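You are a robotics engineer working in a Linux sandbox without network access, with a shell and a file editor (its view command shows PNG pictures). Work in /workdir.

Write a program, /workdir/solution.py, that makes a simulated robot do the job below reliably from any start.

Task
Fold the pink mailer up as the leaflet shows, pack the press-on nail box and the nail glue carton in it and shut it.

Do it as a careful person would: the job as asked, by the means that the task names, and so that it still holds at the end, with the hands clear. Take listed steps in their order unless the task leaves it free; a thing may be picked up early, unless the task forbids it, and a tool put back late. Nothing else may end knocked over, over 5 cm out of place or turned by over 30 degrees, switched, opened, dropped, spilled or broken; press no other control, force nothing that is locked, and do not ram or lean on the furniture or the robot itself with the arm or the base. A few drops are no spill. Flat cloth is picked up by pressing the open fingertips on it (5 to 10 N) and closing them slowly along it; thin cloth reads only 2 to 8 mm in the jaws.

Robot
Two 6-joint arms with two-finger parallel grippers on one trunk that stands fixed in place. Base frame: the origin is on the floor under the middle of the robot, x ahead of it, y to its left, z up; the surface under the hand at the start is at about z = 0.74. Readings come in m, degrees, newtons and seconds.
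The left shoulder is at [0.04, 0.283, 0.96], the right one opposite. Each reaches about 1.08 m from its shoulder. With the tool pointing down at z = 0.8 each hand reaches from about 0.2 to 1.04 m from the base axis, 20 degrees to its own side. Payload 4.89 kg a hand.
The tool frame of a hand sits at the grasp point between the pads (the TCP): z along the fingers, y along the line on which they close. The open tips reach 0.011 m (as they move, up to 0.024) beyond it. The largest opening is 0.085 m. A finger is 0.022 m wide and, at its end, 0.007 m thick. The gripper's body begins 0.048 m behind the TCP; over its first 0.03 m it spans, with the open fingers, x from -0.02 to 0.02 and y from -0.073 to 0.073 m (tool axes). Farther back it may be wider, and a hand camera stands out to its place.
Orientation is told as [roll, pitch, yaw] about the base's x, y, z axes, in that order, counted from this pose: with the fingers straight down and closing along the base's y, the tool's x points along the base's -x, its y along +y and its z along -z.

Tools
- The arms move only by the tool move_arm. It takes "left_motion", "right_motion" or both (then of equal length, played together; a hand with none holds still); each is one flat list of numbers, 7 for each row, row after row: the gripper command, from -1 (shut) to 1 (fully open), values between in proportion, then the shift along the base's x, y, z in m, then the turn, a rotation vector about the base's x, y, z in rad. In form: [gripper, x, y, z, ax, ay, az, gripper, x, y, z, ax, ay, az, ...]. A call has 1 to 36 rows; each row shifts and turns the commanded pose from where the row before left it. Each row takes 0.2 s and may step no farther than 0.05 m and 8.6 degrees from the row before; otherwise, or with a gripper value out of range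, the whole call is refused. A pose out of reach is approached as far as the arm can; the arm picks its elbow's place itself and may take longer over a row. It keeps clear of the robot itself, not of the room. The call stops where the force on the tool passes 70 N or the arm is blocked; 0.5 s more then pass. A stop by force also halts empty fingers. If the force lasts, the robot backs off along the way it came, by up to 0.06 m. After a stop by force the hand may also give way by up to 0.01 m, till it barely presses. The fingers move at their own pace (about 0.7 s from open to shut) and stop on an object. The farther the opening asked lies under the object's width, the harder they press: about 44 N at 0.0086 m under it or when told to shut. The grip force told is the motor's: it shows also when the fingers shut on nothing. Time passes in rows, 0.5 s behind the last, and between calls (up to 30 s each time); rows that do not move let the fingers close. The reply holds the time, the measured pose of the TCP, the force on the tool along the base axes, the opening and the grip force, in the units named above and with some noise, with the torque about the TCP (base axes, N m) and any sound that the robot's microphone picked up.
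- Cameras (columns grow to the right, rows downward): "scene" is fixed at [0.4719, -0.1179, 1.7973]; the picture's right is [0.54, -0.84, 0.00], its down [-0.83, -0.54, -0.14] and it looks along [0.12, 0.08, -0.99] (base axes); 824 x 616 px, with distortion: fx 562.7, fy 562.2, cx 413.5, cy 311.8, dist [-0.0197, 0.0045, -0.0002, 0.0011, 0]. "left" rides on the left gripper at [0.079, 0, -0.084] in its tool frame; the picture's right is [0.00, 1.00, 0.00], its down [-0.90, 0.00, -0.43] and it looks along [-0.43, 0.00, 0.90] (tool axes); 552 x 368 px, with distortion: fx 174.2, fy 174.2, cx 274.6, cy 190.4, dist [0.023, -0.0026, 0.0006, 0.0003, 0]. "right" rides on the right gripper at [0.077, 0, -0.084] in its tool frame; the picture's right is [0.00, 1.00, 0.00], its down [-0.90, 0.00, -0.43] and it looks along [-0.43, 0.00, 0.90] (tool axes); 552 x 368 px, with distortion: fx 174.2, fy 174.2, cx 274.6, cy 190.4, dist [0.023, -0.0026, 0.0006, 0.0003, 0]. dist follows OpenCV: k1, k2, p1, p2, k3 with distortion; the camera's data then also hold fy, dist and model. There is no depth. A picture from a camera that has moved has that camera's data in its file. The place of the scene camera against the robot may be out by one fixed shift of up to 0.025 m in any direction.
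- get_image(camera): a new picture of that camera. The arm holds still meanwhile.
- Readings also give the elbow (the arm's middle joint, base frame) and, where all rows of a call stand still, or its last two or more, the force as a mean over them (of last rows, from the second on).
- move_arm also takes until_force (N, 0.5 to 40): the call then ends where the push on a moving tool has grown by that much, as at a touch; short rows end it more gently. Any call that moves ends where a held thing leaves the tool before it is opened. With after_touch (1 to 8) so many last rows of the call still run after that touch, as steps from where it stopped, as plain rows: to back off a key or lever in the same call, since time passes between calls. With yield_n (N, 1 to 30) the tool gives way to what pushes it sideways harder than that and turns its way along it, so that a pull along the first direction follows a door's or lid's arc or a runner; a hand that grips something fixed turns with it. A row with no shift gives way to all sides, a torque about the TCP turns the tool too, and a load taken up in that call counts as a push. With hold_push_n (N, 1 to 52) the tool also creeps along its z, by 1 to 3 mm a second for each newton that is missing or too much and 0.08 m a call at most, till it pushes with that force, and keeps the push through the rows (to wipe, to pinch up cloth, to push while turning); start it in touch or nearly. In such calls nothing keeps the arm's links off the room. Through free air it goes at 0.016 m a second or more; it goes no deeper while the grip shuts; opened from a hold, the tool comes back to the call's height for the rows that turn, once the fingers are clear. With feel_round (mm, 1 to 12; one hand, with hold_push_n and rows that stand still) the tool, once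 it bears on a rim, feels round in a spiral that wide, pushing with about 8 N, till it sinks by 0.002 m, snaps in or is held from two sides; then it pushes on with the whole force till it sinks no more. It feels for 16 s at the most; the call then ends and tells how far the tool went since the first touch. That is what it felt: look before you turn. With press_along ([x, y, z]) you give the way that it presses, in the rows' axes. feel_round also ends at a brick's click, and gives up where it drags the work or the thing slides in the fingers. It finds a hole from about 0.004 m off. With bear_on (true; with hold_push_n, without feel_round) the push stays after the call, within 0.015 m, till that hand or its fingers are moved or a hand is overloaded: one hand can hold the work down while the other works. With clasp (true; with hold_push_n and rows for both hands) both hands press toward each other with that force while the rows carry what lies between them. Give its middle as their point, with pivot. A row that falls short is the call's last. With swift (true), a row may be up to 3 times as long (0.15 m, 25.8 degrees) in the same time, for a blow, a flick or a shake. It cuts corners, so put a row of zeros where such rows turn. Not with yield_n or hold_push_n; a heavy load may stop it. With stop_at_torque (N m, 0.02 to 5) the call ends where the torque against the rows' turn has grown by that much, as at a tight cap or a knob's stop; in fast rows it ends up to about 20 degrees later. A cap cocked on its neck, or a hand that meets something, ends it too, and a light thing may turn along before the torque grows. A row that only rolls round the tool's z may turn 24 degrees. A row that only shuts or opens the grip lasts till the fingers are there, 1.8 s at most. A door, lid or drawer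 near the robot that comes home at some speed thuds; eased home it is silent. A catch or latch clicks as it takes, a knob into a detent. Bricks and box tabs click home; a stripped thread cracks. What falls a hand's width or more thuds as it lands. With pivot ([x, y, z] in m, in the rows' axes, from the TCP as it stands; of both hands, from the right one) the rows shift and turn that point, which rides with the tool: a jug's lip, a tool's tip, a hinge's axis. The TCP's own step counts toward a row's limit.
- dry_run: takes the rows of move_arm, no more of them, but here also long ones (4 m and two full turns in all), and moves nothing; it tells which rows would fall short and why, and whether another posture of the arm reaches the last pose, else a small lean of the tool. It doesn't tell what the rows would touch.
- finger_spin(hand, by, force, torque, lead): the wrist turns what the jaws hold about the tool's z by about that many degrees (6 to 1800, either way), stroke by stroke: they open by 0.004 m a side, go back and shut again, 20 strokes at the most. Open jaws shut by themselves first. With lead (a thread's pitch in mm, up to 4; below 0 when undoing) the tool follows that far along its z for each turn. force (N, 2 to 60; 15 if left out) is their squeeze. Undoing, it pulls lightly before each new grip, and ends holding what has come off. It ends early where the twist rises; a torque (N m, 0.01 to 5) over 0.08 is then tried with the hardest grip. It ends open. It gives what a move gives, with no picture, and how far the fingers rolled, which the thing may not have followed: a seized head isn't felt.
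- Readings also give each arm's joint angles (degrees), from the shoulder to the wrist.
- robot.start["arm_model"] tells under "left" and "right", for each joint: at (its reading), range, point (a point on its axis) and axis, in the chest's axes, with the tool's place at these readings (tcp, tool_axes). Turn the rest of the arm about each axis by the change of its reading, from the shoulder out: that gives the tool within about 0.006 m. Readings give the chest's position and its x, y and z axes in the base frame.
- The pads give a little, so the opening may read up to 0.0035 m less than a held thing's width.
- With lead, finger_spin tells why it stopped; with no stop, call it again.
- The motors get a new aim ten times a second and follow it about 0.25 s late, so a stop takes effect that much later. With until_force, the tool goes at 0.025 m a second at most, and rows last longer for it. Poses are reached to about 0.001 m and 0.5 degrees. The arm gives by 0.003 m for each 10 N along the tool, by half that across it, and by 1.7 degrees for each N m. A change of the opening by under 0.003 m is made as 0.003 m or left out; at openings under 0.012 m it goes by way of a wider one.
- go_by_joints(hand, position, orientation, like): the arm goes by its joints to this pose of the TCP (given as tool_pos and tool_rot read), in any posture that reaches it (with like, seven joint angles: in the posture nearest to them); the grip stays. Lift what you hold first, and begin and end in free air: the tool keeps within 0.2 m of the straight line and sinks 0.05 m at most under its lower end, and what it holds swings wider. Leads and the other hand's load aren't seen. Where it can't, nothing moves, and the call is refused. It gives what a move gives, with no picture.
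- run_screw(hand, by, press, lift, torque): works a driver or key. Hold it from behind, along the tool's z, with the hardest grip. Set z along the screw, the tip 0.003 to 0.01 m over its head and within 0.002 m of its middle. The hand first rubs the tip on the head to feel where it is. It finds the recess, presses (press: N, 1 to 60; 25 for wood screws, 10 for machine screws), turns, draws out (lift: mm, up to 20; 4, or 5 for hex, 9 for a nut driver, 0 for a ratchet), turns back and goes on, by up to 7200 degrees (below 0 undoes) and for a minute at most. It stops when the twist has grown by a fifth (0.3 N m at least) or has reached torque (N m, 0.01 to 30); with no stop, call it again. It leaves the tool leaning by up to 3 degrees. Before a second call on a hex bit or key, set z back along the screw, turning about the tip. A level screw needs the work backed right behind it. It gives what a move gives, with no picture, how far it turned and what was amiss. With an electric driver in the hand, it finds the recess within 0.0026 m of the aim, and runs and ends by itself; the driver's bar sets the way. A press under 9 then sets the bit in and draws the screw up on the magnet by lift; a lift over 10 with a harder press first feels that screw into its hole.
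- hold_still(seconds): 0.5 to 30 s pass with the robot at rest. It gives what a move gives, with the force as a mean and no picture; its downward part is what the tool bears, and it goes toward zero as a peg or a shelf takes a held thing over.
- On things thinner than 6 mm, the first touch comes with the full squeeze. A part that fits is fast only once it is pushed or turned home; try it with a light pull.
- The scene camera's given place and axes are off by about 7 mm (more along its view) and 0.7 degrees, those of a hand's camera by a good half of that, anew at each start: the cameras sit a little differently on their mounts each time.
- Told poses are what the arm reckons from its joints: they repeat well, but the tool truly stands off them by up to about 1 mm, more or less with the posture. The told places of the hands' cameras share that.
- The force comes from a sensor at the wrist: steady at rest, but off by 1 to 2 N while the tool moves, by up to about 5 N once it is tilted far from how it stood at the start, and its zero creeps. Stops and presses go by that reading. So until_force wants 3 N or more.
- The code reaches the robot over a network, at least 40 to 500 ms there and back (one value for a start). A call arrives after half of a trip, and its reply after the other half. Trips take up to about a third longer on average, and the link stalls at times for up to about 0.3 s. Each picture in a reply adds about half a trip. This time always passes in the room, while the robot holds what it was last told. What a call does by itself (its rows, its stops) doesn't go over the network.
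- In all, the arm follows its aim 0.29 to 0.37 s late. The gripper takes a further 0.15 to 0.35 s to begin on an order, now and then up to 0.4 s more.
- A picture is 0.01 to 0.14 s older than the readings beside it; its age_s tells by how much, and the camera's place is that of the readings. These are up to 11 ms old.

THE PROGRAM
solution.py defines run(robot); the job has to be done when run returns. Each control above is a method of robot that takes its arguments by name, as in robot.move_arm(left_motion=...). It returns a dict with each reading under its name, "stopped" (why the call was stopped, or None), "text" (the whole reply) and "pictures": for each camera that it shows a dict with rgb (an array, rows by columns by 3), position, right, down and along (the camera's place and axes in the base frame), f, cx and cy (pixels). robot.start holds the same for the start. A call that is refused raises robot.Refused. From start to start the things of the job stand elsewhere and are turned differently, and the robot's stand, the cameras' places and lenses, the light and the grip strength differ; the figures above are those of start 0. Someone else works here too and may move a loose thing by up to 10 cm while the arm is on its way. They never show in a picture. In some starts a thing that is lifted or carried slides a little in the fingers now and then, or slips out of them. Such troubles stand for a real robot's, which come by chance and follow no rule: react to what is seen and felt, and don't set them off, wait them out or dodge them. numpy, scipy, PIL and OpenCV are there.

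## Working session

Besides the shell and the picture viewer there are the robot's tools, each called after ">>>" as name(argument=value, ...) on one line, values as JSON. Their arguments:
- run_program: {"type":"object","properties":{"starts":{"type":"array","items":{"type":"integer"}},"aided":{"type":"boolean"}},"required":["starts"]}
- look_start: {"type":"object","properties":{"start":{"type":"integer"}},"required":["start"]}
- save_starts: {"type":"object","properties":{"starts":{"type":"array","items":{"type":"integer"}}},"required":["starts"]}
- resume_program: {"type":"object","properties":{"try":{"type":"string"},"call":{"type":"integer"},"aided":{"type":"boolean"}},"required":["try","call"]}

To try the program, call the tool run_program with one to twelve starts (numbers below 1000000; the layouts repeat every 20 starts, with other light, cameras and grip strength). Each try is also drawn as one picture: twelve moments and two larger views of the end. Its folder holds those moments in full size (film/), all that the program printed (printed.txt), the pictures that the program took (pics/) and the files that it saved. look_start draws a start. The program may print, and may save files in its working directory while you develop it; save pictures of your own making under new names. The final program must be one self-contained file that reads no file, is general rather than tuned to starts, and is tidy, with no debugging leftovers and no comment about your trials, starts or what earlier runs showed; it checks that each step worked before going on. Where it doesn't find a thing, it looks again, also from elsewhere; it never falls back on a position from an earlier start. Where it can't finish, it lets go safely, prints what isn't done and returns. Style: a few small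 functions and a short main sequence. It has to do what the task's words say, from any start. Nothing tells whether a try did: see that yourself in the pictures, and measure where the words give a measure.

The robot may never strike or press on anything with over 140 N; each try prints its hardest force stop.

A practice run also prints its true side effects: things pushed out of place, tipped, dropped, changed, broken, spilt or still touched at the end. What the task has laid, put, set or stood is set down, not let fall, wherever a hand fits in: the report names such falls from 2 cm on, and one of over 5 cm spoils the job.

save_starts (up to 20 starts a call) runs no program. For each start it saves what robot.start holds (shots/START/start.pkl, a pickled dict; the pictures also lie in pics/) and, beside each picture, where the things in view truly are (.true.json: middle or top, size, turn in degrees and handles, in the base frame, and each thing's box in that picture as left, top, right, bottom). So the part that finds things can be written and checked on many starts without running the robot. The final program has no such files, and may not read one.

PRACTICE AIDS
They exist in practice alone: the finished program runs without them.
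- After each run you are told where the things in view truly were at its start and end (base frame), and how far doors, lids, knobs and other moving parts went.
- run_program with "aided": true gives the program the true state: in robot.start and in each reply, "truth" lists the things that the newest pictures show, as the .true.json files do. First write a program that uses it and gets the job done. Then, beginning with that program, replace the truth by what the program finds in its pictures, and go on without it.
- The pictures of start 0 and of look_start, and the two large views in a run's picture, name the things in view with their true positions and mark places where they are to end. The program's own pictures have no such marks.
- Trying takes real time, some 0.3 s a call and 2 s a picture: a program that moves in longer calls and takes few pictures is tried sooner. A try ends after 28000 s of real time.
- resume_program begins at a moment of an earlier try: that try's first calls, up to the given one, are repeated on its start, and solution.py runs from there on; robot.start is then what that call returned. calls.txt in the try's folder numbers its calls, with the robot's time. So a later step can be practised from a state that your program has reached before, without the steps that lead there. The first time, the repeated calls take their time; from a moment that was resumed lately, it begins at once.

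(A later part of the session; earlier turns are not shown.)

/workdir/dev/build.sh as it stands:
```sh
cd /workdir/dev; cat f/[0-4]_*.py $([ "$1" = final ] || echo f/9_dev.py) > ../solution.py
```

```bash
cd /workdir; cat dev/f/2_move.py dev/f/4_main.py dev/f/9_dev.py
```

```text
# ---------------------------------------------------------------- moving

def pose(u, w, z, out=0, back=0, spin=0, gap=0, x=0, y=0, swing=0):
    """A hand's pose as (place, axes, opening), by the middle of its fingertips or a point (x, y) beside it.

    From pointing down the hand spins about itself, leans out to its side and back toward the lid, and swings about z.
    """
    R = turn('z', -swing) @ turn('zxy', spin, -out, back) @ DOWN
    tips = np.sqrt(57.5**2-(gap/2-5.7)**2)-33.2
    return np.array([u, w, z])-R @ [x, y, tips], R, gap


def beside(point, normal, clear=0, **lean):
    """Pose of the shut fingers when their tip touches the card at this point of its middle plane."""
    half = abs(np.array(normal) @ pose(0, 0, 0, **lean)[1][:, :2]) @ [11, 7]
    return pose(*np.add(point, np.multiply(normal, 1.5+clear+half)), **lean)


def raised(p, height, along=0):
    return p[0]+[0, 0, height]-along*p[1][:, 2], p[1], p[2]


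def gripping(p, *gaps):
    return [(*p[:2], gap) for gap in gaps]


def in_steps(ways, step):
    """Fills poses into the hands' ways, so that no step is longer than a row may be."""
    filled = {s: way[:1] for s, way in ways.items()}
    for i in range(1, max(map(len, ways.values()))):
        legs = {s: (way[i][0]-way[i-1][0], Rotation.from_matrix(way[i][1] @ way[i-1][1].T)) for s, way in ways.items()}
        n = int(max(max(np.linalg.norm(shift)/step, twist.magnitude()/0.148) for shift, twist in legs.values())-1e-6)+1
        for s, (shift, twist) in legs.items():
            p, R, _ = ways[s][i-1]
            filled[s] += [(p+shift*k/n, (twist**(k/n)).as_matrix() @ R, ways[s][i][2]) for k in range(1, n+1)]
    return filled


def rows(way):
    return [float(x) for (p0, R0, _), (p, R, gap) in zip(way, way[1:])
            for x in (gap/42.5-1, *(p-p0)/1000, *Rotation.from_matrix(R @ R0.T).as_rotvec())]


class Job:
    """The robot, and what is known of the mailer and the goods."""

    def __init__(self, robot):
        self.robot, self.reading, self.clicked = robot, robot.start, False
        self.aim = {s: (*self.measured(s), 85.) for s in HANDS}
        self.level = dict.fromkeys(HANDS, 0.)
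        self.state = dict.fromkeys([*PLACE, 'tilt', *CREASES, *MOUNTS], 0.)
        self.home, self.first_x, self.goods = None, None, {}
        self.locked, self.packed = dict.fromkeys(HANDS, False), dict.fromkeys(HANDS, False)

    def read(self, side, name):
        return np.array(self.reading[f'{HANDS[side]}_{name}'])

    def measured(self, side):
        return self.read(side, 'tool_pos')*1000, turn('xyz', *self.read(side, 'tool_rot')) @ DOWN

    def opening(self, side):
        return self.read(side, 'opening')*1000

    def frame(self, side):
        """Origin and axes in which this hand's poses are given."""
        axes = turn('z', self.state['yaw']) @ np.diag([1, side, 1])
        return np.array([self.state['x'], self.state['y'], TABLE+self.level[side]]), axes

    def force(self, side):
        return self.read(side, 'wrist_force') @ self.frame(side)[1]

    def to_base(self, side, p):
        origin, axes = self.frame(side)
        return origin+axes @ p[0], axes @ p[1] @ np.diag([1, side, 1]), p[2]

    def held(self, side):
        """The pose that this hand was last told."""
        (origin, axes), (p, R, gap) = self.frame(side), self.aim[side]
        return (p-origin) @ axes, axes.T @ R @ np.diag([1, side, 1]), gap

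    def settle(self, side):
        self.aim[side] = (*self.measured(side), self.aim[side][2])

    def go(self, paths, step=45.):
        """Moves each named hand through its list of poses, in rows no longer than step."""
        count = max(map(len, paths.values()))
        ways = {s: [self.to_base(s, p) for p in path+path[-1:]*(count-len(path))] for s, path in paths.items()}
        for _ in range(12):
            before, done = dict(self.aim), 36
            ways = {s: way[1:] for s, way in in_steps({s: [before[s]]+way for s, way in ways.items()}, step).items()}
            self.reading = self.robot.move_arm(**{f'{HANDS[s]}_motion': rows([before[s]]+way[:done]) for s, way in ways.items()})
            self.aim.update({s: way[:done][-1] for s, way in ways.items()})
            text, stop = self.reading['text'], self.reading['stopped']
            self.clicked |= 'click' in text
            for s in HANDS:
                if stop or s in ways and re.search(HANDS[s]+'.*short', text):
                    self.settle(s)
            if stop and 'left the tool' not in stop:
                raise Setback(stop)
            if stop:  # card that slides off a pushing finger stops the call too: go on from that row
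                done, count = int(re.search(r'row (\d+)', stop)[1])-1, max(map(len, ways.values()))
                ways = {s: ways.get(s, [before[s]]*count) for s in HANDS}
            ways = {s: way[done:] for s, way in ways.items()}
            if not any(ways.values()):
                return
        raise Setback('a move was stopped again and again')

    def picture(self, side):
        reply = self.robot.get_image(camera=HANDS[side])
        self.clicked |= 'click' in reply['text']
        return View(reply['pictures'][HANDS[side]], side, self.measured(side))


# ---------------------------------------------------------------- looking

OBLIQUE = pose(-40, 110, 235, out=20, back=-15, spin=-45, gap=85)
CROSSWISE = pose(20, 130, 200, out=15, spin=-135, gap=85)
HIGH = pose(0, 190, 310, gap=85)


def views_from(job, p, sides=HANDS):
    """Pictures from this pose over the mailer, taken square to the robot whichever way the mailer lies."""
    yaw, job.state['yaw'] = job.state['yaw'], 0
    try:
        job.go({s: [p] for s in sides})
    finally:
        job.state['yaw'] = yaw
    return [job.picture(s) for s in sides]


def survey(job):
    """Finds the flat blank and the goods, learns from the blank how the cameras sit, and picks a place to work."""
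    for x, y in ((500, 0), (400, 0), (600, 0), (500, 130), (500, -130)):
        job.state.update(x=x, y=y)
        views = views_from(job, HIGH)
        score, *place = spot(views, job.state, lambda view: view.pink, OUTLINES.values(), 3, (x, y), 400, 6, range(-180, 180, 4))
        if score < 0.6:
            continue
        job.state.update(zip(PLACE, place))
        views += views_from(job, CROSSWISE)+views_from(job, OBLIQUE)
        state, share = refine(views, job.state, {**PLACE, **MOUNTS}, (16, 12, 8, 5, 3, 3, 2))
        job.goods = {s: spot_good(views[:2], state, s, (x, y), 550) for s in HANDS}
        if share > 0.8 and all(place is not None for place in job.goods.values()):
            job.state, job.first_x = state, state['x']
            job.home = np.array([np.clip(490, state['x']-65, state['x']+70), (job.goods[1][1]+job.goods[-1][1])/2])
            return
    raise Setback('the flat mailer and both goods were not found')


def look(job, hoped, sides=HANDS):
    """Finds the mailer's place and creases anew; with both hands free, also from elsewhere if need be."""
    views = views_from(job, OBLIQUE, sides)
    state, share = follow(views, job.state, hoped)
    for p in (None, HIGH, CROSSWISE)[:3 if len(sides) > 1 else 1]:
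        if share < 0.7:
            views = views_from(job, p)+views_from(job, OBLIQUE) if p else views
            moved = search(views, {**job.state, **hoped})
            state, share = follow(views, {**job.state, **{key: moved[key] for key in PLACE}}, hoped)
    if share < 0.5:
        raise Setback('the mailer is not to be made out')
    job.state = {**state, 'tilt': 0}


# ---------------------------------------------------------------- the order of the work

def lacking(job):
    """The steps that the mailer still lacks, in the leaflet's order."""
    state, near = job.state, 1 if job.state['y'] > 0 else -1
    loose, empty, lid = not any(job.locked.values()), not all(job.packed.values()), lid_angle(job)
    astray = np.linalg.norm(job.home-[state['x'], state['y']]) > 35 or abs(state['yaw']) > 9
    steps = [(loose and state['front'] < 38, raise_front), (loose and state['back'] < 42, raise_back)]
    steps += [(empty and astray, centre), (loose and state['front'] < 59, bend_front)]
    steps += [(loose and min(state['front ear', s], state['back ear', s]) < 66 and state['outer', s] < 25, fold_ears, s)
              for s in (-near, near)]
    steps += [(not job.locked[s], press_home if state['outer', s] > 80 else roll_side, s) for s in (near, -near)]
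    steps += [(empty and lid > -6, lean_lid)]+[(not job.packed[s], pack, s) for s in (-1, 1)]
    steps += [(state['wing', s] < 80 and state['tuck'] < 25 and lid < 30, fold_wing, s) for s in HANDS]
    steps += [(lid < 68, shut), (lid < 87, press_lid)]
    return [step[1:] for step in steps if step[0]]


def back_off(job):
    """Opens both hands and draws them away, along the fingers and upward."""
    for s in HANDS:
        job.settle(s)
    ways = {s: gripping(job.held(s), *[min(85, job.opening(s)+20)]*4) for s in HANDS}
    for s, way in ways.items():
        with suppress(Setback, job.robot.Refused):
            job.go({s: way+[raised(way[0], 10, 50), raised(way[0], 90, 60)]})


def work(job):
    """Takes step after step and looks at what each did; a step that only eases the later ones may be given up."""
    tries, easing = Counter(), {centre: 4, bend_front: 2, lean_lid: 2, press_lid: 1}
    while steps := [step for step in lacking(job) if tries[step] < easing.get(step[0], np.inf)]:
        action, *side = step = steps[0]
        if tries[step] == 6:
            raise Setback(f'{action.__name__} did not work')
        tries[step] += 1
        try:
            hoped = action(job, *side)
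        except Setback as setback:
            print(f'{action.__name__}: {setback}')
            back_off(job)
            hoped = {}
        look(job, hoped)


def run(robot):
    job = Job(robot)
    try:
        survey(job)
        work(job)
        print('The mailer is folded, packed and shut.')
    except (Setback, robot.Refused) as setback:
        print(f'Gave up: {setback}. Not done:', ', '.join(step[0].__name__ for step in lacking(job)) if job.home is not None else 'all')
        back_off(job)


# ---------------------------------------------------------------- DEV
import os, sys, pickle, builtins
LOCAL = os.path.exists('sim.py')
def print(*x):
    builtins.print(*x, file=None if LOCAL else open('trace.txt', 'a'))
NAMES = {'front wall': 'front', 'back wall': 'back', 'lid': 'lid', 'tuck flap': 'tuck'}
for s_, h_ in HANDS.items():
    NAMES.update({f'{h_} {n}': (k, s_) for n, k in (('front ear', 'front ear'), ('back ear', 'back ear'), ('outer wall', 'outer'), ('wall top', 'top'), ('inner wall', 'inner'), ('lid wing', 'wing'))})
def short(k): return k[0].upper() if isinstance(k, str) and k in PANELS and k != 'tuck' else k if isinstance(k, str) else 'lr'[k[1] < 0]+''.join(w[0] for w in k[0].split()).upper()
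class D: calls = 0; n = 0; truth = {}; things = {}; job = None; snd = ''; said = {}; step = 'survey'
class Proxy:
    def __init__(s, r): s.r, s.start, s.Refused = r, r.start, r.Refused
    def move_arm(s, **kw):
        r = s.r.move_arm(**kw); D.calls += 1; j = D.job; f = sys._getframe(2); j.reading = r
        D.snd += ''.join(f' {k.upper()}' for k in ('click', 'thud', 'crack') if k in r['text'])
        line = f"{D.calls} {f.f_code.co_name}:{f.f_lineno} t{r['time']}"
        for h in HANDS:
            line += f" | F{j.force(h).round().astype(int).tolist()} o{j.opening(h):.1f} g{j.read(h, 'grasp_force'):.0f}".replace(', ', ',')
        extra = [l for l in r['text'].split('\n') if not re.match(r'(time|chest|left_|right_|(left|right) joints allow)', l)]
        if not LOCAL: print(line, *extra)
        if r['stopped']: print(f' STOP {D.calls} {f.f_code.co_name}:{f.f_lineno}', r['stopped'][:90])
        elif 'short' in r['text']: print(f' SHORT {D.calls} {f.f_code.co_name}:{f.f_lineno}', [l[:120] for l in extra if 'short' in l])
        return r
    def get_image(s, camera):
        r = s.r.get_image(camera=camera); D.calls += 1; D.n += 1; j = D.job
        for t in r.get('truth') or []:
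            n = t['name'].replace('pink mailer ', ''); D.things[n] = t
            if n == 'pink mailer': D.truth.update(x=t['centre'][0]*1000, y=t['centre'][1]*1000, yaw=t['yaw']+90)
            if n in NAMES: D.truth[NAMES[n]] = t['now']
        if not LOCAL: pickle.dump(dict(tag=D.step, cam=camera, pic=r['pictures'][camera], truth=r.get('truth'), state=dict(j.state), call=D.calls, job={k: v for k, v in vars(j).items() if k not in ('robot', 'reading')},
                                       reading={k: v for k, v in j.reading.items() if k != 'pictures'}), open(f'log{D.n:03d}_{D.step}_{camera}.pkl', 'wb'))
        return r
def tell(tag, st):
    T = D.truth; e = ''
    if 'x' in T: e = ' '.join(f'{st[k]-T[k]:+.1f}' for k in PLACE)
    ang = [f'{short(k)}{st[k]:.0f}'+(f'/{T[k]:.0f}' if abs(st[k]-T.get(k, st[k])) > 4 else '') for k in CREASES
           if abs(st[k]-D.said.get(k, (0, 0))[0]) > 3 or abs(T.get(k, st[k])-D.said.get(k, (0, 0))[1]) > 3 and k in T if not D.said.update({k: (st[k], T.get(k, st[k]))})]
    print(f"{tag} c{D.calls} p{D.n} t{D.job.reading['time']:.0f}{D.snd} {st['x']:.0f},{st['y']:.0f},{st['yaw']:.0f} q{D.share:.2f} [{e}]", *ang); D.snd = ''; D.truth = {}
def wrap(name, before=None, after=None):
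    f = globals()[name]
    def g(*a, **k):
        if before: before(*a, **k)
        r = f(*a, **k)
        if after: after(r, *a, **k)
        return r
    g.__name__ = name; globals()[name] = g
wrap('refine', after=lambda r, *a: setattr(D, 'share', r[1]))
wrap('search', before=lambda *a: print(f' search q{D.share:.2f}'))
wrap('look', after=lambda r, j, h, s=HANDS: tell(D.step+'.'*(len(s) < 2), j.state))
wrap('survey', after=lambda r, j: (tell('survey', j.state), print(' mounts', [round(float(j.state[k]), 1) for k in MOUNTS])))
wrap('prise_front', after=lambda r, j, s, *a: print(f' prise {r} level {j.level[s]:.1f}'))
wrap('feel_edge', after=lambda r, j, s, *a: print(f' edge {r[0]:.1f} {r[1]-j.force(s)[0]:.0f}N'))
def _good(r, v, st, side, near, span, z=17, red=0):
    t = D.things.get(GOODS[side].name)
    print(f'  good{side} span{span} z{z} s{D.score:.2f}', None if r is None else on_mailer(D.job, side, r).round().tolist(),
          t and r is not None and f"err {r[0]-t['centre'][0]*1000:+.0f} {r[1]-t['centre'][1]*1000:+.0f} {(r[2]-t['yaw']+90) % 180-90:+.0f} z{t['centre'][2]*1000-740+8.5:.0f} tilt{t['tilt']}" or '')
wrap('spot', after=lambda r, *a: setattr(D, 'score', r[0])); wrap('spot_good', after=_good)
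for n_ in ('raise_front', 'raise_back', 'centre', 'bend_front', 'fold_ears', 'roll_side', 'lean_lid', 'pack', 'fold_wing', 'shut', 'press_home', 'press_lid'):
    def _b(j, *s, n=n_):
        D.step = n+''.join(map(str, s))
        if LOCAL and not os.environ.get('NOSAVE'): j.robot.r.save(f'/tmp/{D.step}.pkl'); pickle.dump({k: v for k, v in vars(j).items() if k not in ('robot', 'reading')}, open(f'/tmp/{D.step}.job', 'wb'))
    wrap(n_, before=_b)
_Job = Job
def Job(robot):
    D.job = _Job(Proxy(robot)); return D.job
def peek(tag, cams=('scene',)):
    T = {}
    for c in cams:
        r = D.job.robot.r.get_image(camera=c); D.calls += 1
        for t in r['truth']: T[t['name'].replace('pink mailer ', '')] = t
    m = T.get('pink mailer')
    print('PEEK', tag, m and (m['centre'], m['yaw']+90, m['tilt']), *[f"{short(NAMES[n])}{T[n]['now']:.0f}" for n in NAMES if n in T and abs(T[n]['now']) > 1.5])
```

```bash
cd /workdir; cat dev/f/3_steps.py
```

```text
# ---------------------------------------------------------------- front and back wall

def on_floor(u, w, **lean):
    return beside((u, w, 1.5), (0, 0, 1), **lean)


def press(job, side, p, force, free):
    """Goes down from this pose till the hand presses with about this force."""
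    depth = 0
    for _ in range(5):
        missing = force-(job.force(side)[2]-free)
        if missing < 4:
            break
        depth += 0.3*missing
        job.go({side: [raised(p, -depth)]*2}, step=3)


def pin(job, side, p, force=32):
    job.go({side: [raised(p, 12, 15)]+[raised(p, 3)]*3})
    press(job, side, p, force, job.force(side)[2])


def unpin(p):
    return [raised(p, 3), raised(p, 15), raised(p, 25, 15)]


def behind_front(angle, depth=0, under=12, r=58):
    """Pose in which the side of the shut fingers meets the front wall's edge, this far from their tip."""
    lean = np.clip(angle/3-10, 0, 25)
    tip = under*np.array([sin(lean), -cos(lean)] if angle < 90-lean else [cos(angle), -sin(angle)])
    u, z = tip+[depth-54-r*cos(angle)-1.5*sin(angle), 1.5+r*sin(angle)-1.5*cos(angle)]
    return pose(u, 24, max(z, under/6), back=-lean, x=-11)


def feel_edge(job, side, angle, under):
    """Pushes on the front wall's edge with about 15 N; gives the depth that took and the force before it."""
    job.go({side: [behind_front(angle, -9, under)]*3})
    free, depth = job.force(side)[0], 0
    while (push := free-job.force(side)[0]) < 14 and depth < 16:
        depth += np.clip((16-push)/2, 1.5, 5)
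        job.go({side: [behind_front(angle, depth, under)]*3}, step=6)
    return depth, free


def prise_front(job, side):
    """Lifts the flat front wall by friction on its edge; tells if the edge came along far enough to stay raised."""
    depth, free = feel_edge(job, side, 0, 0)
    job.go({side: [behind_front(t, depth, 0) for t in np.arange(1, 27, 1.5)]})
    held = free-job.force(side)[0] > 3
    job.go({side: [behind_front(t, d, 0) for t, d in ((19, depth), (13, depth), (10, depth/2), (10, -10))]})
    return held


def raise_front(job):
    """Pins the floor, feels for the table, prises the front wall off it, and bends it up."""
    side, hold = -1 if job.state['yaw'] > 0 else 1, on_floor(3, -24, back=30, gap=85)
    start, angle = behind_front(0, -10, 0), max(12, job.state['front'])
    job.go({side: [pose(-130, 90, 120), raised(start, 50)], -side: [pose(20, 60, 150, back=15, gap=85), raised(hold, 40, 30)]})
    pin(job, -side, hold, 40)
    job.go({side: [raised(start, 4)]*4})
    free = job.force(side)[2]
    job.go({side: [raised(start, z) for z in (2, 0, -1.5, -2.5, -2.5, -2.5, -2.5)]})
    job.level[side] += 0.38*(job.force(side)[2]-free)-2.7
    if job.state['front'] > 6 or any(prise_front(job, side) for _ in range(3)):
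        depth, _ = feel_edge(job, side, angle, 12)
        angles = angle+(106-angle)*np.linspace(0, 1, 20)**1.7
        job.go({side: [behind_front(t, depth-np.interp(t, (20, 60), (0, 6))) for t in (*angles, 106)]})
        job.go({side: [behind_front(80), behind_front(55, r=61), behind_front(35, r=76)]})
    job.go({side: [pose(-135, 40, 60), pose(-130, 80, 110)], -side: unpin(hold)[:2]})
    job.go({-side: [raised(hold, 80, 30), pose(10, 90, 170, gap=85)]})
    return {'front': 49}


def on_front(angle, r=25, gap=0, roll=0, pivot=190, lift=0):
    """Pose in which the jaws hold the front wall at this angle; roll tips the mailer about this hand's side."""
    p, R, gap = pose(-54-r*cos(angle), 14, 1.5+r*sin(angle), back=angle-90, spin=-90, gap=gap)
    tip, pivot = turn('x', -roll), np.array([0, pivot, 0])
    return pivot+tip @ (p-pivot)+[0, -300*(1-cos(roll)), lift], tip @ R, gap


def check_front(job, side):
    if not 1.2 < job.opening(side) < 7:
        raise Setback('the front wall is not in the jaws')


def take_front(job, side, angle):
    job.go({side: [on_front(angle, r, 46) for r in (115, 68, 25, 25)]+gripping(on_front(angle), 28, 10, 0, 0, 0, 0, 0)})
    check_front(job, side)


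def leave_front(job, side, angle):
    job.go({side: [on_front(angle)]+[on_front(angle, gap=30)]*4+[on_front(angle, 100, 30)]})


def carry(job, side, x, yaw):
    """Takes the mailer by its front wall and slides it to this distance, between the two goods."""
    angle = np.clip(job.state['front'], 58, 89)
    take_front(job, side, angle)
    job.go({side: [on_front(angle, lift=2)]})
    job.state.update(x=x, y=job.home[1], yaw=yaw)
    job.go({side: [on_front(angle, lift=2), on_front(angle)]}, step=20)
    check_front(job, side)
    return angle


def centre(job):
    side = 1 if job.state['y'] < 0 else -1
    angle = carry(job, side, job.home[0], 0)
    leave_front(job, side, angle-6*(angle < 82))
    return {}


def raise_back(job):
    """Tips the blank so that a finger gets under the lid's far end, pins the floor and swings lid and back wall up."""
    def hook(angle, r=196, w=76, depth=22, out=58, back=0, swing=0):
        point, normal = (54+r*cos(angle), w, 1.5+r*sin(angle)), (sin(angle), 0, -cos(angle))
        return raised(beside(point, normal, out=out, back=back, spin=90, swing=swing), 0, -depth)
    def push(angle, r):
        return hook(angle, r, 48, 0, 10, 14)
    def low(away, z=12):
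        return pose(247+away/4, 54+away, z, out=58, spin=90, swing=15)
    side, hold = 1 if job.state['y'] > 0 else -1, on_floor(-22, 14, back=-40, gap=85)
    job.go({side: [pose(60, 220, 190, out=20, gap=40)]})
    carry(job, -side, np.clip(400, job.first_x-30, job.first_x-10), 25*side)
    job.go({-side: [on_front(58, roll=7, lift=4), on_front(58, roll=14, lift=8)],
            side: [pose(170, 220, 120, out=30, spin=45), low(60, 60)]})
    check_front(job, -side)
    job.go({side: [low(40), low(0), low(0)]}, step=25)
    job.go({-side: [on_front(51+roll/2, roll=roll, lift=2) for roll in (10, 6, 3, 0)]})
    leave_front(job, -side, 51)
    look(job, {'tilt': 4.5, 'back': 2, 'front': 49}, [-side])
    job.go({-side: [pose(-75, 14, 105, back=-32, gap=85), raised(hold, 12, 60)]})
    pin(job, -side, hold)
    way = [hook(t, swing=max(0, 25-t)) for t in (12, 16, 21, 27, 34, 42)]
    way += [hook(50, 198, 76, 22, 54, 0), hook(58, 201, 76, 22, 47, 2), hook(67, 206, 75, 21, 38, 5),
            hook(76, 212, 69, 19, 28, 8), hook(85, 215, 58, 18, 18, 11), hook(94, 216, 50, 16, 10, 14)]
    job.go({side: way+[push(t, 201) for t in (104, 112, 120, 127, 134, 134, 134)]})
    job.go({side: [push(t, 203) for t in (122, 108, 96, 85, 75, 65)]+[push(55, 215), pose(160, 170, 240, spin=45)]})
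    job.go({-side: unpin(hold)+[raised(hold, 12, 70)], side: [pose(40, 190, 230, out=20)]})
    return {'back': 60, 'lid': 1}


def bend_front(job):
    """Bends the front wall far over, so that it stays steep."""
    def at(angle, r=45):
        return beside((-54-r*cos(angle), 25, 1.5+r*sin(angle)), (-sin(angle), 0, -cos(angle)), back=-36)
    side, hold = 1 if job.state['y'] < 0 else -1, on_floor(28, 25, back=5, gap=85)
    job.go({side: [pose(-140, 170, 130, back=-20)],
            -side: [pose(-20, 30, 130, back=-15, gap=85), pose(-10, 20, 80, back=-10, gap=85), raised(hold, 40)]})
    pin(job, -side, hold)
    job.go({side: [pose(-135, 25, 40, back=-36)]+[at(t) for t in (35, 47, 60, 75, 90, 105, 120, 130, 133, 133, 133)]})
    job.go({side: [at(110, 47), at(80, 50), at(50, 55), pose(-125, 100, 70, back=-20), pose(-100, 170, 150, out=15)]}, step=30)
    job.go({-side: unpin(hold)+[pose(-10, 20, 100, gap=85)]})
    return {'front': 67}


# ---------------------------------------------------------------- ears and side walls

def fold_ear(job, side, end, wall, last=166):
    """Pushes the front (end -1) or the back ear in, far enough for it to spring back to about square."""
    def at(angle, clear=0):
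        point, normal = hinge+35*(sin(angle)*inward+[0, cos(angle), 0]), -cos(angle)*inward+[0, sin(angle), 0]
        return beside(point, normal, clear, out=45, back=lean*min(angle/90, 1))
    inward, hinge = np.array([-end*sin(wall), 0, cos(wall)]), np.array([end*(54+13*cos(wall)), 90, 1.5+13*sin(wall)])
    lean = -wall/4.5 if end > 0 else (wall-80)*1.6
    first = max(0, job.state['front ear' if end < 0 else 'back ear', side]-25)
    u = end*(84+22*cos(wall)) if first < 20 else at(first, 8)[0][0]
    way = [pose(u, 175, 60, out=45), pose(u, 127, 15, out=45)]+[at(t) for t in (*np.arange(first, last, 20), last, last, 140, 115)]
    job.go({side: way+[at(90, 8), pose(0, 160, 70, out=45)]}, step=30)


def fold_ears(job, side):
    job.go({side: [pose(-70, 190, 140, out=35)]})
    take_front(job, -side, max(70, job.state['front']))
    job.go({-side: [on_front(80)]})
    fold_ear(job, side, -1, 80)
    fold_ear(job, side, 1, job.state['back'])
    leave_front(job, -side, 70)
    job.go({side: [pose(-30, 190, 150, out=35)]})
    return {('front ear', side): 81, ('back ear', side): 79, 'back': min(job.state['back'], 53)}


def inner_wall(outer, fold, along):
    """Point on the inner wall's face and the face's normal, as (w, z); fold is its angle against the outer wall."""
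    def way(angle):
        return np.array([cos(angle), sin(angle)])
    normal = way(outer+fold-90)
    return [93.2, 1.5]+59.2*way(outer)+6.7*way(outer+fold/2)+along*way(outer+fold)+1.5*normal, normal


def under_side(outer, fold=0, clear=0):
    """Pose in which the shut fingers push the side flap."""
    point, normal = inner_wall(outer, fold, min(44, 38+fold/5))
    return beside((-4, *point), (0, *normal), clear-1.5+max(0, 40-outer-fold)/3, out=min(np.interp(fold, (30, 100), (50, 20)), 37+outer/3))


def round_side(fold, height=22, extra=1):
    """Pose in which the jaws stand round the outer and the inner wall."""
    inside, outside = inner_wall(90, fold, 50-fold/15)[0], np.array([94.7, height])
    (w, z), (dw, dz) = (inside+outside)/2, outside-inside
    return pose(0, w, z, out=np.degrees(np.arctan2(-dz, dw)), gap=np.hypot(dw, dz)+extra)


def astride(outer):
    """Pose in which the lower of the open fingers bears on the outer wall near its top."""
    return pose(0, 95.2+48*cos(outer), 48*sin(outer), out=40, gap=85, y=42.5)


def on_ears(wall, dz):
    """Pose in which the two fingers press on the two ears and so bring front and back wall to this angle."""
    u, z = 54+47.5*cos(wall)-36*sin(wall), 1.5+47.5*sin(wall)+36*cos(wall)
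    return pose(max(0, u-46), 94, z+dz, spin=-90, gap=min(85, 2*u-7))


def get_under_side(job, side, wall, pivot):
    """Tips the mailer by its front wall, so that the other hand can get under the side flap."""
    job.go({-side: [on_front(wall, roll=3400/(pivot+210), pivot=pivot, lift=12)], side: [pose(-4, 250, 60, out=43)]})
    check_front(job, -side)
    job.go({side: [pose(-4, w, 10, out=43) for w in (236, 200, 200)]}, step=25)
    job.go({-side: [on_front(wall, roll=5, pivot=pivot, lift=5), on_front(wall, lift=1), on_front(wall)]})
    if job.force(-side)[2] > 9:  # the wall has slid in the jaws: grip it anew
        job.go({-side: gripping(on_front(wall), 14, 14, 14, 14, 0, 0, 0, 0, 0)})
    check_front(job, -side)


def curl_side(job, side, fold):
    """Bends the inner wall over the upright outer one, then takes both between the open fingers."""
    def lead(outer, fold, clear=0):
        point, normal = inner_wall(outer, fold, 44)
        return pose(0, *point+clear*normal, out=46, gap=74, y=-37)
    job.go({side: [under_side(90, f) for f in (*np.linspace(fold, 112, 9), 112)]}, step=20)
    job.go({side: [under_side(*p) for p in ((85, 90), (70, 70), (55, 58), (42, 45, 15))]+[lead(42, 45, 35)]*4}, step=25)
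    job.go({side: [lead(*p) for p in ((46, 55), (55, 61), (65, 68), (75, 76), (83, 83))]+[round_side(90, extra=2)]*2}, step=15)


def press_ridge(job, side, outer):
    """Sets the rolled wall upright by its ridge and presses that flat, which also leaves its stiff crease softer."""
    def at(angle, clear):
        return raised(pose(-6, 93.2+65*cos(angle+3), 1.5+65*sin(angle+3), out=1.2*(90-angle), spin=-90), 0, clear)
    arc = np.linspace(outer, 90, 8)
    job.go({side: [at(outer, 70)]+[at(outer, 10)]*3})
    free = job.force(side)[2]
    job.go({side: [at(t, -2.5) for t in arc]}, step=8)
    press(job, side, at(90, -2.5), 45, free)
    job.go({side: [at(t, -3) for t in arc[::-1]]+[at(outer, 15)]}, step=8)
    job.go({side: [at(outer, 70)]})


def lock_side(job, side, fold):
    """Squeezes the inner wall upright and drags it down, with an ever firmer grip, till its tabs click."""
    def at(out=0, gap=0, z=22):
        return gripping(pose(0, 94.7-wide/2, z, out=out, gap=wide), gap)
    job.clicked = False
    job.go({side: [round_side(f) for f in (*np.linspace(fold, 150, 9), 150)]+[pose(0, 84.5, 22, gap=21)]*2})
    for out, gap in [(0, 0)]+[(13, 0), (0, 0), (-8, 0), (0, 13)]*5:
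        wide = job.opening(side)
        if job.clicked or not 11.5 < wide < 27:
            break
        job.go({side: at(out, gap)*4})
    wide = 9.6
    for gap, z in ((6, 22), (4, 32), (2, 32), (0, 32)):
        if job.clicked or not 8 < job.opening(side) < 14:
            break
        job.go({side: at(gap=gap, z=z)*6})
        job.go({side: at(gap=gap, z=z-17-(6-gap)*2)*3}, step=4)
        if not job.clicked:
            job.go({side: at(z=14, gap=gap)+at(z=14, gap=13)*4+at(z=32, gap=13)})
    if job.clicked:
        job.go({side: at(gap=30, z=16)*4+at(gap=30, z=100)})
    else:
        way = at(gap=22)*3+[round_side(f, extra=4) for f in (150, 125, 100)]+[astride(t) for t in (90, 65, 40)]
        job.go({side: way+[raised(astride(40), 0, 70)]}, step=20)


def upright(side):
    return {('outer', side): 90, ('top', side): 82, ('inner', side): 98, ('front ear', side): 90, ('back ear', side): 90,
            'front': 89, 'back': 89}


def press_home(job, side):
    """Drives home the tabs of a side wall that already stands in its slots."""
    press_ridge(job, side, 90)
    job.locked[side] = True
    return upright(side)


def roll_side(job, side):
    """Raises a side flap, rolls it over the ears and locks it, while the other hand keeps front and back wall upright."""
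    outer, fold = job.state['outer', side], max(0, job.state['top', side]+job.state['inner', side])
    first, flat, curled = not job.locked[-side], outer < 25 and fold <= 75, fold > 75
    job.go({side: [pose(-20, 240, 150, out=40)]})
    if flat or not first:
        take_front(job, -side, np.clip(job.state['front'], 70, 89))
    if flat and not first:
        for end in (-1, 1):
            fold_ear(job, side, end, 89, 174)
    if flat:
        get_under_side(job, side, *((80, 190) if first else (89, 95)))
        outer, fold = 18, 0
    elif not curled:
        job.go({side: [under_side(outer, fold, 30), under_side(outer, fold, 6)]}, step=20)
    if flat and first:
        job.go({side: [under_side(t) for t in (18, 26, 36, 48, 60, 72, 84, 90, 90, 70, 50, 33)]})
        leave_front(job, -side, 70)
        outer = 36
        look(job, {('outer', side): outer}, [-side])
    if first:
        job.go({-side: [on_ears(52, dz) for dz in (70, 10, -2)]+[on_ears(t, -3) for t in range(52, 80, 3)]})
    if not curled:
        job.go({side: [under_side(t, fold) for t in np.linspace(outer, 90, 7)]}, step=20)
    if first:
        job.go({-side: [on_ears(t, dz) for t, dz in ((82, -3), (85, -3), (88, -4), (90, -5), (90, -7), (90, -7))]})
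    if curled and outer > 40:
        press_ridge(job, side, outer)
        fold = max(fold, 112)
    if curled:
        low = np.clip(outer-20, 10, 32)
        way = [raised(astride(low), 0, 70)]*4+[astride(t) for t in (low, *np.linspace(low, 90, 7), 90)]
        job.go({side: way+[round_side(fold, 48, 8)]*3+[round_side(fold+12, 48)]*2}, step=15)
    else:
        curl_side(job, side, fold)
    lock_side(job, side, fold+18 if curled else 90)
    if first:
        job.go({-side: [raised(on_ears(90, 0), z) for z in (3, 15, 60)]})
    else:
        leave_front(job, -side, 89)
    job.locked[side] = job.clicked
    return upright(side) if job.clicked else {('outer', side): 52, ('top', side): 38, ('inner', side): 70}


# ---------------------------------------------------------------- packing

def lid_angle(job):
    """How far the lid has come down from upright."""
    return job.state['lid']+job.state['back']-90


def on_lid(lid, r, w, front=0):
    """Point r from the lid's hinge and this far before its middle plane."""
    return np.array([55-r*sin(lid)-front*cos(lid), w, 60.5+r*cos(lid)-front*sin(lid)])


def lean_lid(job):
    """Bends the lid back, to make room for a hand in the tray."""
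    def at(lid, clear=0):
        return beside(on_lid(lid, 88, 55), (-cos(lid), 0, -sin(lid)), clear, out=8)
    take_front(job, 1, 89)
    way = [pose(-15, 90, 170, out=8), at(0, 22)]+[at(t) for t in (-10, -20, -30, -40, -40, -20)]
    job.go({-1: way+[at(-5, 10), pose(-15, 110, 180, out=8)]}, step=25)
    leave_front(job, 1, 89)
    return {'lid': -11}


def on_mailer(job, side, place):
    """A good's x, y and yaw as this hand's u, w and spin."""
    origin, axes = job.frame(side)
    return np.array([*(place[:2]-origin[:2]) @ axes[:2, :2], (side*(place[2]-job.state['yaw'])+90) % 180-90])


def seek_good(job, side):
    """Where this side's good lies outside the mailer; looks from above its last place, then round about."""
    u, w, _ = on_mailer(job, side, job.goods[side])
    for u, w in ((u+10, max(w, 190)), (-60, 170), (60, 330), (-110, 60)):
        job.go({side: [pose(u, w, 240, gap=85)]})
        place = spot_good([job.picture(side)], job.state, side, job.frame(side)[0][:2], 520)
        if place is not None and np.any(abs(on_mailer(job, side, place)[:2]) > (55, 95)):
            job.goods[side] = place
            return on_mailer(job, side, place)
    return None


def fetch(job, side):
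    """Takes the good by its long sides, once a close look shows it still between the fingers."""
    def at(z, gap):
        return gripping(pose(u, w, z, spin=spin, gap=width), gap)
    width = GOODS[side].width
    for _ in range(3):
        u, w, spin = aim = on_mailer(job, side, job.goods[side])
        job.go({side: at(100, 80)+at(42, 80)})
        place = spot_good([job.picture(side)], job.state, side, job.goods[side][:2], 130)
        if place is None:
            break
        job.goods[side] = place
        u, w, spin = on_mailer(job, side, place)
        spin = aim[2]+(spin-aim[2]+90) % 180-90
        if np.linalg.norm([u, w, spin]-aim) < 20:
            job.go({side: at(32, 80)+at(9, 80)*2+at(9, width-4)*6})
            check_good(job, side)
            job.go({side: at(30, width-4)+at(110, width-4)})
            return
    raise Setback(f'the {GOODS[side].name} is not where it was')


def check_good(job, side):
    if not -2.5 < job.opening(side)-GOODS[side].width < 3:
        raise Setback(f'the {GOODS[side].name} is not in the jaws')


def put_in(job, side):
    """Brings the good over the tray, allows for how it now sits in the fingers, and sets it down."""
    def at(z, wider=-4, nearer=0):
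        return gripping(pose(u-nearer, w, 12+good.drop+z, spin=good.spin, out=good.out, gap=good.width), good.width+wider)
    good = GOODS[side]
    u, w = good.to
    check_good(job, side)
    job.go({side: [pose(-15, 190, 115, spin=good.spin, gap=good.width-4)]})
    check_good(job, side)
    job.go({side: at(85, nearer=8)+at(62)})
    check_good(job, side)
    place = spot_good([job.picture(side)], job.state, side, job.measured(side)[0][:2], 30, 82+good.drop)
    if place is not None:
        u, w = good.to-np.clip(on_mailer(job, side, place)[:2]-good.to, -15, 15)*abs(np.array([cos(good.spin), sin(good.spin)]))
    job.go({side: at(58)+at(20)+at(0)*2}, step=8)
    job.go({side: at(0, 7)*4+at(30, 7)+at(110, 7, 15)}, step=25)


def pack(job, side):
    found = seek_good(job, side)
    if found is not None:
        u, w, _ = found
        lacking = (200 if u > -10 else 150 if u > -120 else 0)-abs(w)
        if lacking > 0:  # no room for the hand beside the mailer
            job.home[1] = job.state['y']-side*np.sign(w)*(lacking+15)
            return centre(job)
        fetch(job, side)
        put_in(job, side)
    job.go({side: [pose(-15, GOODS[side].to[1], 150, gap=85)]})
    place = spot_good([job.picture(side)], job.state, side, job.frame(side)[0][:2], 70, 20, True)
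    job.packed[side] = place is not None and np.all(abs(on_mailer(job, side, place)[:2]) < (35, 70))
    return {}


# ---------------------------------------------------------------- shutting

def fold_wing(job, side):
    """Holds the lid with one hand and bends its wing right over with the other."""
    def grip(gap, r=91):
        return pose(*on_lid(lid, r, -25), back=-lid, spin=-90, gap=gap)
    def at(angle, s=36, clear=0):
        point, normal = on_lid(lid, 60, 82+s*cos(angle), s*sin(angle)), [cos(angle)*cos(lid), sin(angle), cos(angle)*sin(lid)]
        return beside(point, normal, clear, out=62, back=-lid, swing=np.interp(angle, (0, 120), (6, -16)))
    lid, ready = lid_angle(job), pose(40, 215, 150, out=50)
    job.go({-side: [pose(20, 90, 260, spin=-70, gap=50), grip(50, 185)], side: [pose(-10, 200, 200, out=35), ready]})
    job.go({-side: [grip(50, 120)]+[grip(gap) for gap in (40, 20, 0, 0, 0, 0, 0)], side: [ready]*2+[raised(at(0, clear=12), 0, 40)]})
    job.go({side: [at(0, clear=12)]+[at(t) for t in range(0, 180, 15)]+[at(177, 38, -3)]*3}, step=25)
    job.go({side: [at(160), at(135), at(110), at(90, clear=10), pose(0, 190, 160, out=40)]}, step=30)
    job.go({-side: [grip(30)]*4+[grip(30, 185), pose(20, 90, 260, spin=-70, gap=30)]})
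    return {('wing', side): 92}


def open_lid(job, side):
    """Lifts a half-shut lid by its tuck flap, until it stays about upright."""
    def under(lid, w=56, clear=0):
        point, normal = on_lid(lid, 104.6+24*cos(tuck), w, 24*sin(tuck)), (-cos(lid+tuck), 0, -sin(lid+tuck))
        return beside(point, normal, clear, out=62)
    lid, tuck = lid_angle(job), job.state['tuck']
    job.go({side: [pose(-40, 190, 170, out=45), under(lid, 130, 12), under(lid, 56, 12)]})
    job.go({side: [under(t) for t in (*np.linspace(lid, -25, 10), -25, -10)]+[under(0, 56, 10), under(0, 130, 10)]}, step=20)


def fold_tuck(job, side):
    """Pinches the tuck flap and bends it as far as its crease goes."""
    def at(lid, tuck, gap=0):
        return pose(*on_lid(lid, 104.6+16*cos(tuck), 20, 16*sin(tuck)), out=28, back=-lid-tuck, spin=-90, gap=gap)
    lid, tuck = lid_angle(job), job.state['tuck']
    way = [pose(20, 130, 260, out=25, spin=-70, gap=60), raised(at(lid, tuck, 60), 0, 70)]
    job.go({side: way+[at(lid, tuck, gap) for gap in (60, 40, 20, 0, 0, 0, 0, 0)]})
    job.go({side: [at(min(lid, 70-t), t) for t in (*np.linspace(tuck, 110, 14), 110)]})
    job.go({side: [at(-40+60*k, 110-61*k) for k in (*np.linspace(0, 1, 13), 1)]})
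    job.go({side: [at(10, 54)]+[at(3, 57, gap) for gap in (0, 26, 26, 26, 26)]+[raised(at(3, 57, 26), 0, 60)]})


def close_lid(job, side):
    """With one finger on the lid and one on the tuck flap, guides the flap in behind the front wall; presses the lid home."""
    def corner(lid, tuck):
        rear = on_lid(lid, 80, -40, -1.5)
        front = on_lid(lid, 104.6+31*cos(tuck)+1.5*sin(tuck), -40, 31*sin(tuck)-1.5*cos(tuck))
        du, _, dz = rear-front
        return pose(*(rear+front)/2, back=-np.degrees(np.arctan2(dz, du)), spin=-90, gap=np.hypot(du, dz))
    def top(lid, gap, lean=0, r=80):
        return pose(*on_lid(lid, r, -40, -1.5), back=lean, spin=-90, gap=gap, y=gap/2)
    start = top(min(lid_angle(job), 24)-5, 52, 30)
    job.go({side: [pose(-10, 20, 255, spin=-90, back=15, gap=52), raised(start, 0, 45)]})
    bends = (24, 60), (24, 63), (30, 71), (36, 80), (42, 89), (48, 99), (53, 108), (57, 114), (61, 116)
    job.go({side: [start]+[corner(*bend) for bend in bends]}, step=12)
    job.go({side: [corner(65, 115), corner(69, 110), corner(69, 110), top(71, 48, -8)]+[top(t, 48) for t in (74, 82, 88, 88)]}, step=12)
    job.go({side: [top(88, gap, r=82) for gap in (58, 68, 78, 85, 85, 85)]+[top(t, 85, r=82) for t in (90, 92, 94, 96, 96)]}, step=12)
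    job.go({side: [top(88, 85), raised(top(88, 85), 70), pose(-40, 90, 190, gap=85, spin=-60)]})


def shut(job):
    side = -1 if job.state['y'] < 0 else 1
    hold, away = beside((-1, 88.7, 61.2), (0, 0, 1), out=78, spin=90, gap=85), pose(-10, 200, 170, out=35, spin=45, gap=85)
    job.go({-side: [away, raised(hold, 25, 40)]})
    pin(job, -side, hold, 25)
    if lid_angle(job)+job.state['tuck'] > 68:
        open_lid(job, side)
        look(job, {'lid': -8, 'tuck': 35}, [side])
    fold_tuck(job, side)
    look(job, {'lid': 3, 'tuck': 57}, [side])
    close_lid(job, side)
    job.go({-side: unpin(hold)+[raised(hold, 25, 40), away]})
    return {'lid': 91, 'tuck': 88}


def press_lid(job):
    """Presses on a lid that is tucked in but does not look quite flat."""
    job.go({1: [pose(-35, 40, 150)]})
    job.go({1: [pose(-35, 40, z) for z in (100, 56, 56, 56, 100, 150)]}, step=10)
    return {'lid': 91}
```

```bash
cd /workdir
sh dev/build.sh; cd dev; cat loc.py st.py; nproc; time python3 loc.py 18 2>&1 | tail -50
```

```text
import sys,time
from sim import Sim
exec(open('../solution.py').read())
r=Sim(int(sys.argv[1])); t=time.time(); run(r); print(time.time()-t); r.shot('end'); r.sheet(2)
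import sys,time,os
from sim import Sim
os.environ['NOSAVE']=os.environ.get('NOSAVE','1')
exec(open('../solution.py').read())
r=Sim(int(os.environ.get('START',18))); r.load('/tmp/%s.pkl'%sys.argv[1]); job=Job(r); vars(job).update(pickle.load(open('/tmp/%s.job'%sys.argv[1],'rb')))
def shots(tag, views=((20,30),(-90,0)), **k): r.shot(tag, views, **k); print(tag, *[f"{short(NAMES[t['name'][12:]])}{t['now']:.0f}" for t in r.truth() if abs(t.get('now',0))>3])
try: exec(sys.argv[2])
finally:
    if r.frames: r.sheet(4 if len(r.frames)<17 else 6)
2
  good1 span550 z17 s3.27 [225.0, 233.0, 44.0] err +0 +0 -0 z17 tilt0
  good-1 span550 z17 s1.38 [-151.0, 350.0, -42.0] err +0 +1 -0 z17 tilt0
survey c9 p6 t8 454,-39,32 q1.00 [+0.1 +0.0 -0.1]
 mounts [2.0, -2.2, 6.1, -0.0, -0.0, 0.1, 2.1, -2.7, 6.2, 0.1, -0.0, 0.0]
 edge 6.5 16N
 prise True level 0.0
 edge 6.9 17N
raise_front c30 p8 t47 455,-39,32 q0.99 [+0.2 -0.3 -0.0] F50
raise_back. c40 p9 t68 426,-64,-23 q0.99 [-0.8 -0.5 +0.2]
raise_back c50 p11 t88 427,-63,-22 q0.98 [+0.1 -0.1 -0.0] B61
centre c57 p13 t100 491,-66,-0 q0.99 [+0.1 -0.1 -0.0]
bend_front c67 p15 t118 491,-66,-0 q0.98 [+0.1 -0.2 -0.1] F64
fold_ears1 c77 p17 t142 492,-66,-0 q0.97 [-0.0 -0.0 -0.0] lFE81/85 lBE79
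fold_ears-1 c87 p19 t166 493,-66,-0 q0.98 [+0.0 -0.1 -0.1] rFE81/85 rBE79
   [sim 175.5] contact right inner wall / right_fola 1.2 N
roll_side-1. c96 p20 t185 494,-66,-0 q0.97 [-0.1 -0.3 -0.0] rO41
   [sim 188.4] contact left_cpla / lid 0.4 N
   [sim 188.6] contact left lid wing / left_cpla 0.4 N
   [sim 206.2] right tabs click
roll_side-1 c109 p22 t213 CLICK 498,-59,-3 q0.97 [-0.7 -0.0 -0.1] F88 B86 rFE91 rBE90 rO88 rT83/89 rI98/90
   [sim 228.0] contact left front ear / left_knkb 2.8 N
   [sim 231.8] contact left inner wall / left_cplb 4.6 N
   [sim 250.0] left tabs click
roll_side1 c127 p24 t258 CLICK 498,-60,-3 q0.95 [-0.7 -0.1 -0.1] lFE91 lBE90 lO87 lT83/93 lI98/86
   [sim 264.9] contact right_knkb / tuck flap 1.1 N
lean_lid c133 p26 t272 498,-59,-3 q0.97 [-0.7 +0.1 -0.1] L-8
  good-1 span520 z17 s1.40 [30.0, 354.0, -77.0] err -0 -0 -0 z17 tilt0
  good-1 span130 z17 s1.43 [31.0, 353.0, -77.0] err +1 +1 -0 z17 tilt0
  good-1 span30 z86 s1.08 [2.0, 49.0, -0.0] err +1 +1 +0 z86 tilt12
  good-1 span70 z20 s1.30 [2.0, 51.0, -0.0] err +1 -1 +0 z20 tilt0
pack-1 c149 p32 t295 498,-59,-3 q0.96 [-0.7 +0.1 -0.1]
  good1 span520 z17 s3.30 [3.0, 341.0, 80.0] err -0 -0 -0 z17 tilt0
  good1 span130 z17 s3.35 [4.0, 342.0, 80.0] err +1 +1 -0 z17 tilt0
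  good1 span30 z94 s3.17 [-2.0, 28.0, -90.0] err +0 +0 +0 z93 tilt0
  good1 span70 z20 s3.22 [-1.0, 27.0, -90.0] err +0 +0 +0 z20 tilt0
pack1 c165 p38 t321 498,-59,-3 q0.97 [-0.7 +0.0 -0.1]
fold_wing1 c173 p40 t338 498,-60,-3 q0.97 [-0.7 -0.0 -0.2] lW86/94
fold_wing-1 c181 p42 t355 499,-59,-3 q0.99 [-0.8 -0.0 -0.2] rW86/94
   [sim 359.3] left wrist near singular [ -4.  33.   0. 127. 129.  14.  59.]
   [sim 376.1] right arm near trunk
shut. c191 p43 t382 499,-59,-3 q0.97 [-0.7 +0.2 -0.3] L10 tuck58
shut c200 p45 t403 499,-59,-3 q0.99 [-0.9 +0.1 -0.1] L98/92 tuck88
The mailer is folded, packed and shut.
108.36672520637512
real	1m48.858s
user	1m48.023s
sys	0m0.107s
```

```bash
cd /workdir/dev; cat /tmp/h.py; grep -n "HARD\|MU" sim.py | head; (HARD=1.4 MU=0.65 timeout 280 python3 st.py roll_side-1 "$(cat /tmp/h.py)" > /tmp/h1.txt 2>&1 &) ; HARD=1.5 MU=1.0 timeout 280 python3 st.py roll_side-1 "$(cat /tmp/h.py)" > /tmp/h2.txt 2>&1; sleep 5; cat /tmp/h1.txt; echo ------; cat /tmp/h2.txt
```

```text
side=-1
job.locked={1:False,-1:False}
_p=press
def press(job,side,*a):
    shots('pre',((0,0),),span=.25,at=(0,-85,60)); _p(job,side,*a); shots('pressed',((0,0),(30,30)),span=.25,at=(0,-85,60)); print(job.force(side).round())
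_l=lock_side
def lock_side(job,side,f):
    shots('lock',((0,0),),span=.25,at=(0,-85,60)); _l(job,side,f); shots('after',((0,0),),span=.25,at=(0,-85,60))
for k in range(3):
    look(job, roll_side(job,side))
    if job.locked[side]: break
8:TH = 1.5; MU = float(os.environ.get('MU', 1.2)); HARD = float(os.environ.get('HARD', 1))
27:    def box(p, s, n, rgba='.2 .2 .2 1', extra=''): return f'<geom name="{h}_{n}" type="box" pos="{S(np.array(p)/1e3)}" size="{S(np.array(s)/1e3)}" {ct} rgba="{rgba}" mass="0.01" friction="{MU}" priority="1" {extra}/>'
94:        s.ty = np.array([s.P[n][4] for n in s.cr])/180*tau; s.ty = s.ty*[HARD if 'top' in n else 1 for n in s.cr]; s.top = np.full(len(s.cr), np.radians(7.5)); s.low = 0*s.top
   [sim 175.6] contact right inner wall / right_fola 1.2 N
roll_side-1. c9 p1 t185 494,-66,-0 q0.97 [-0.1 -0.3 -0.1] F64 B61 lFE81/85 lBE79 rFE81/85 rBE78 rO41
   [sim 190.4] contact left_cpla / lid 0.4 N
lock F88 B83 lFE108 lBE100 rFE88 rBE87 rO74 rT5 rI99
after F88 B84 lFE90 lBE83 rFE85 rBE82 rO45 rI62
roll_side-1 c21 p3 t214 494,-56,-0 q0.94 [+0.0 -0.2 -0.0] rO43 rT22/0 rI38/62
   [sim 225.7] contact left lid wing / left_cpla 0.4 N
lock F67 B63 lFE85 lBE82 rFE85 rBE82 rO29 rI62
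   [sim 239.8] contact right inner wall / right_knka 0.8 N
   [sim 241.3] contact right inner wall / right_knkb 0.3 N
after F67 B63 lFE85 lBE82 rFE85 rBE82 rO29 rT30 rI18
roll_side-1 c36 p5 t249 494,5,-0 q0.94 [+0.1 -0.4 -0.1] L3 lFE32/85 rO31 rT17/30 rI30/18
lock F67 B64 lFE85 lBE82 rFE85 rBE82 rO21 rT30 rI19
after F67 B63 lFE85 lBE82 rFE85 rBE82 rO19 rT32 rI16
 search q0.39
roll_side-1 c51 p7 t284 491,69,-1 q0.91 [+0.3 -0.9 +0.1] rO18
------
   [sim 175.6] contact right inner wall / right_fola 1.2 N
roll_side-1. c9 p1 t185 494,-66,-0 q0.97 [-0.1 -0.3 -0.1] F64 B61 lFE81/85 lBE79 rFE81/85 rBE79 rO41
   [sim 188.5] contact left_cpla / lid 0.4 N
lock F87 B83 lFE114 lBE106 rFE87 rBE86 rO68 rT5 rI103
after F84 B82 lFE107 lBE98 rFE85 rBE82 rO46 rI63
roll_side-1 c21 p3 t214 494,-45,-0 q0.96 [+0.1 -0.3 +0.0] rO43 rT23/0 rI38/63
   [sim 225.5] contact left lid wing / left_cpla 0.4 N
lock F67 B63 lFE85 lBE82 rFE85 rBE82 rO29 rI62
   [sim 239.8] contact right inner wall / right_knka 0.3 N
after F67 B63 lFE85 lBE82 rFE85 rBE82 rT26 rI43
 search q0.37
roll_side-1 c49 p5 t277 494,29,-0 q0.90 [+0.6 -0.2 +0.1] rO-1 rT30 rI35/43
roll_side-1. c58 p6 t295 495,32,-0 q0.95 [+0.1 -0.3 +0.0] rT29/22
lock F78 B77 lFE109 lBE105 rFE85 rBE82 rT42 rI120
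after F67 B63 lFE85 lBE82 rFE85 rBE82 rT22 rI62
 search q0.30
roll_side-1 c71 p8 t326 495,106,0 q0.90 [+0.5 -0.3 +0.1] rT41/22 rI39/62
```

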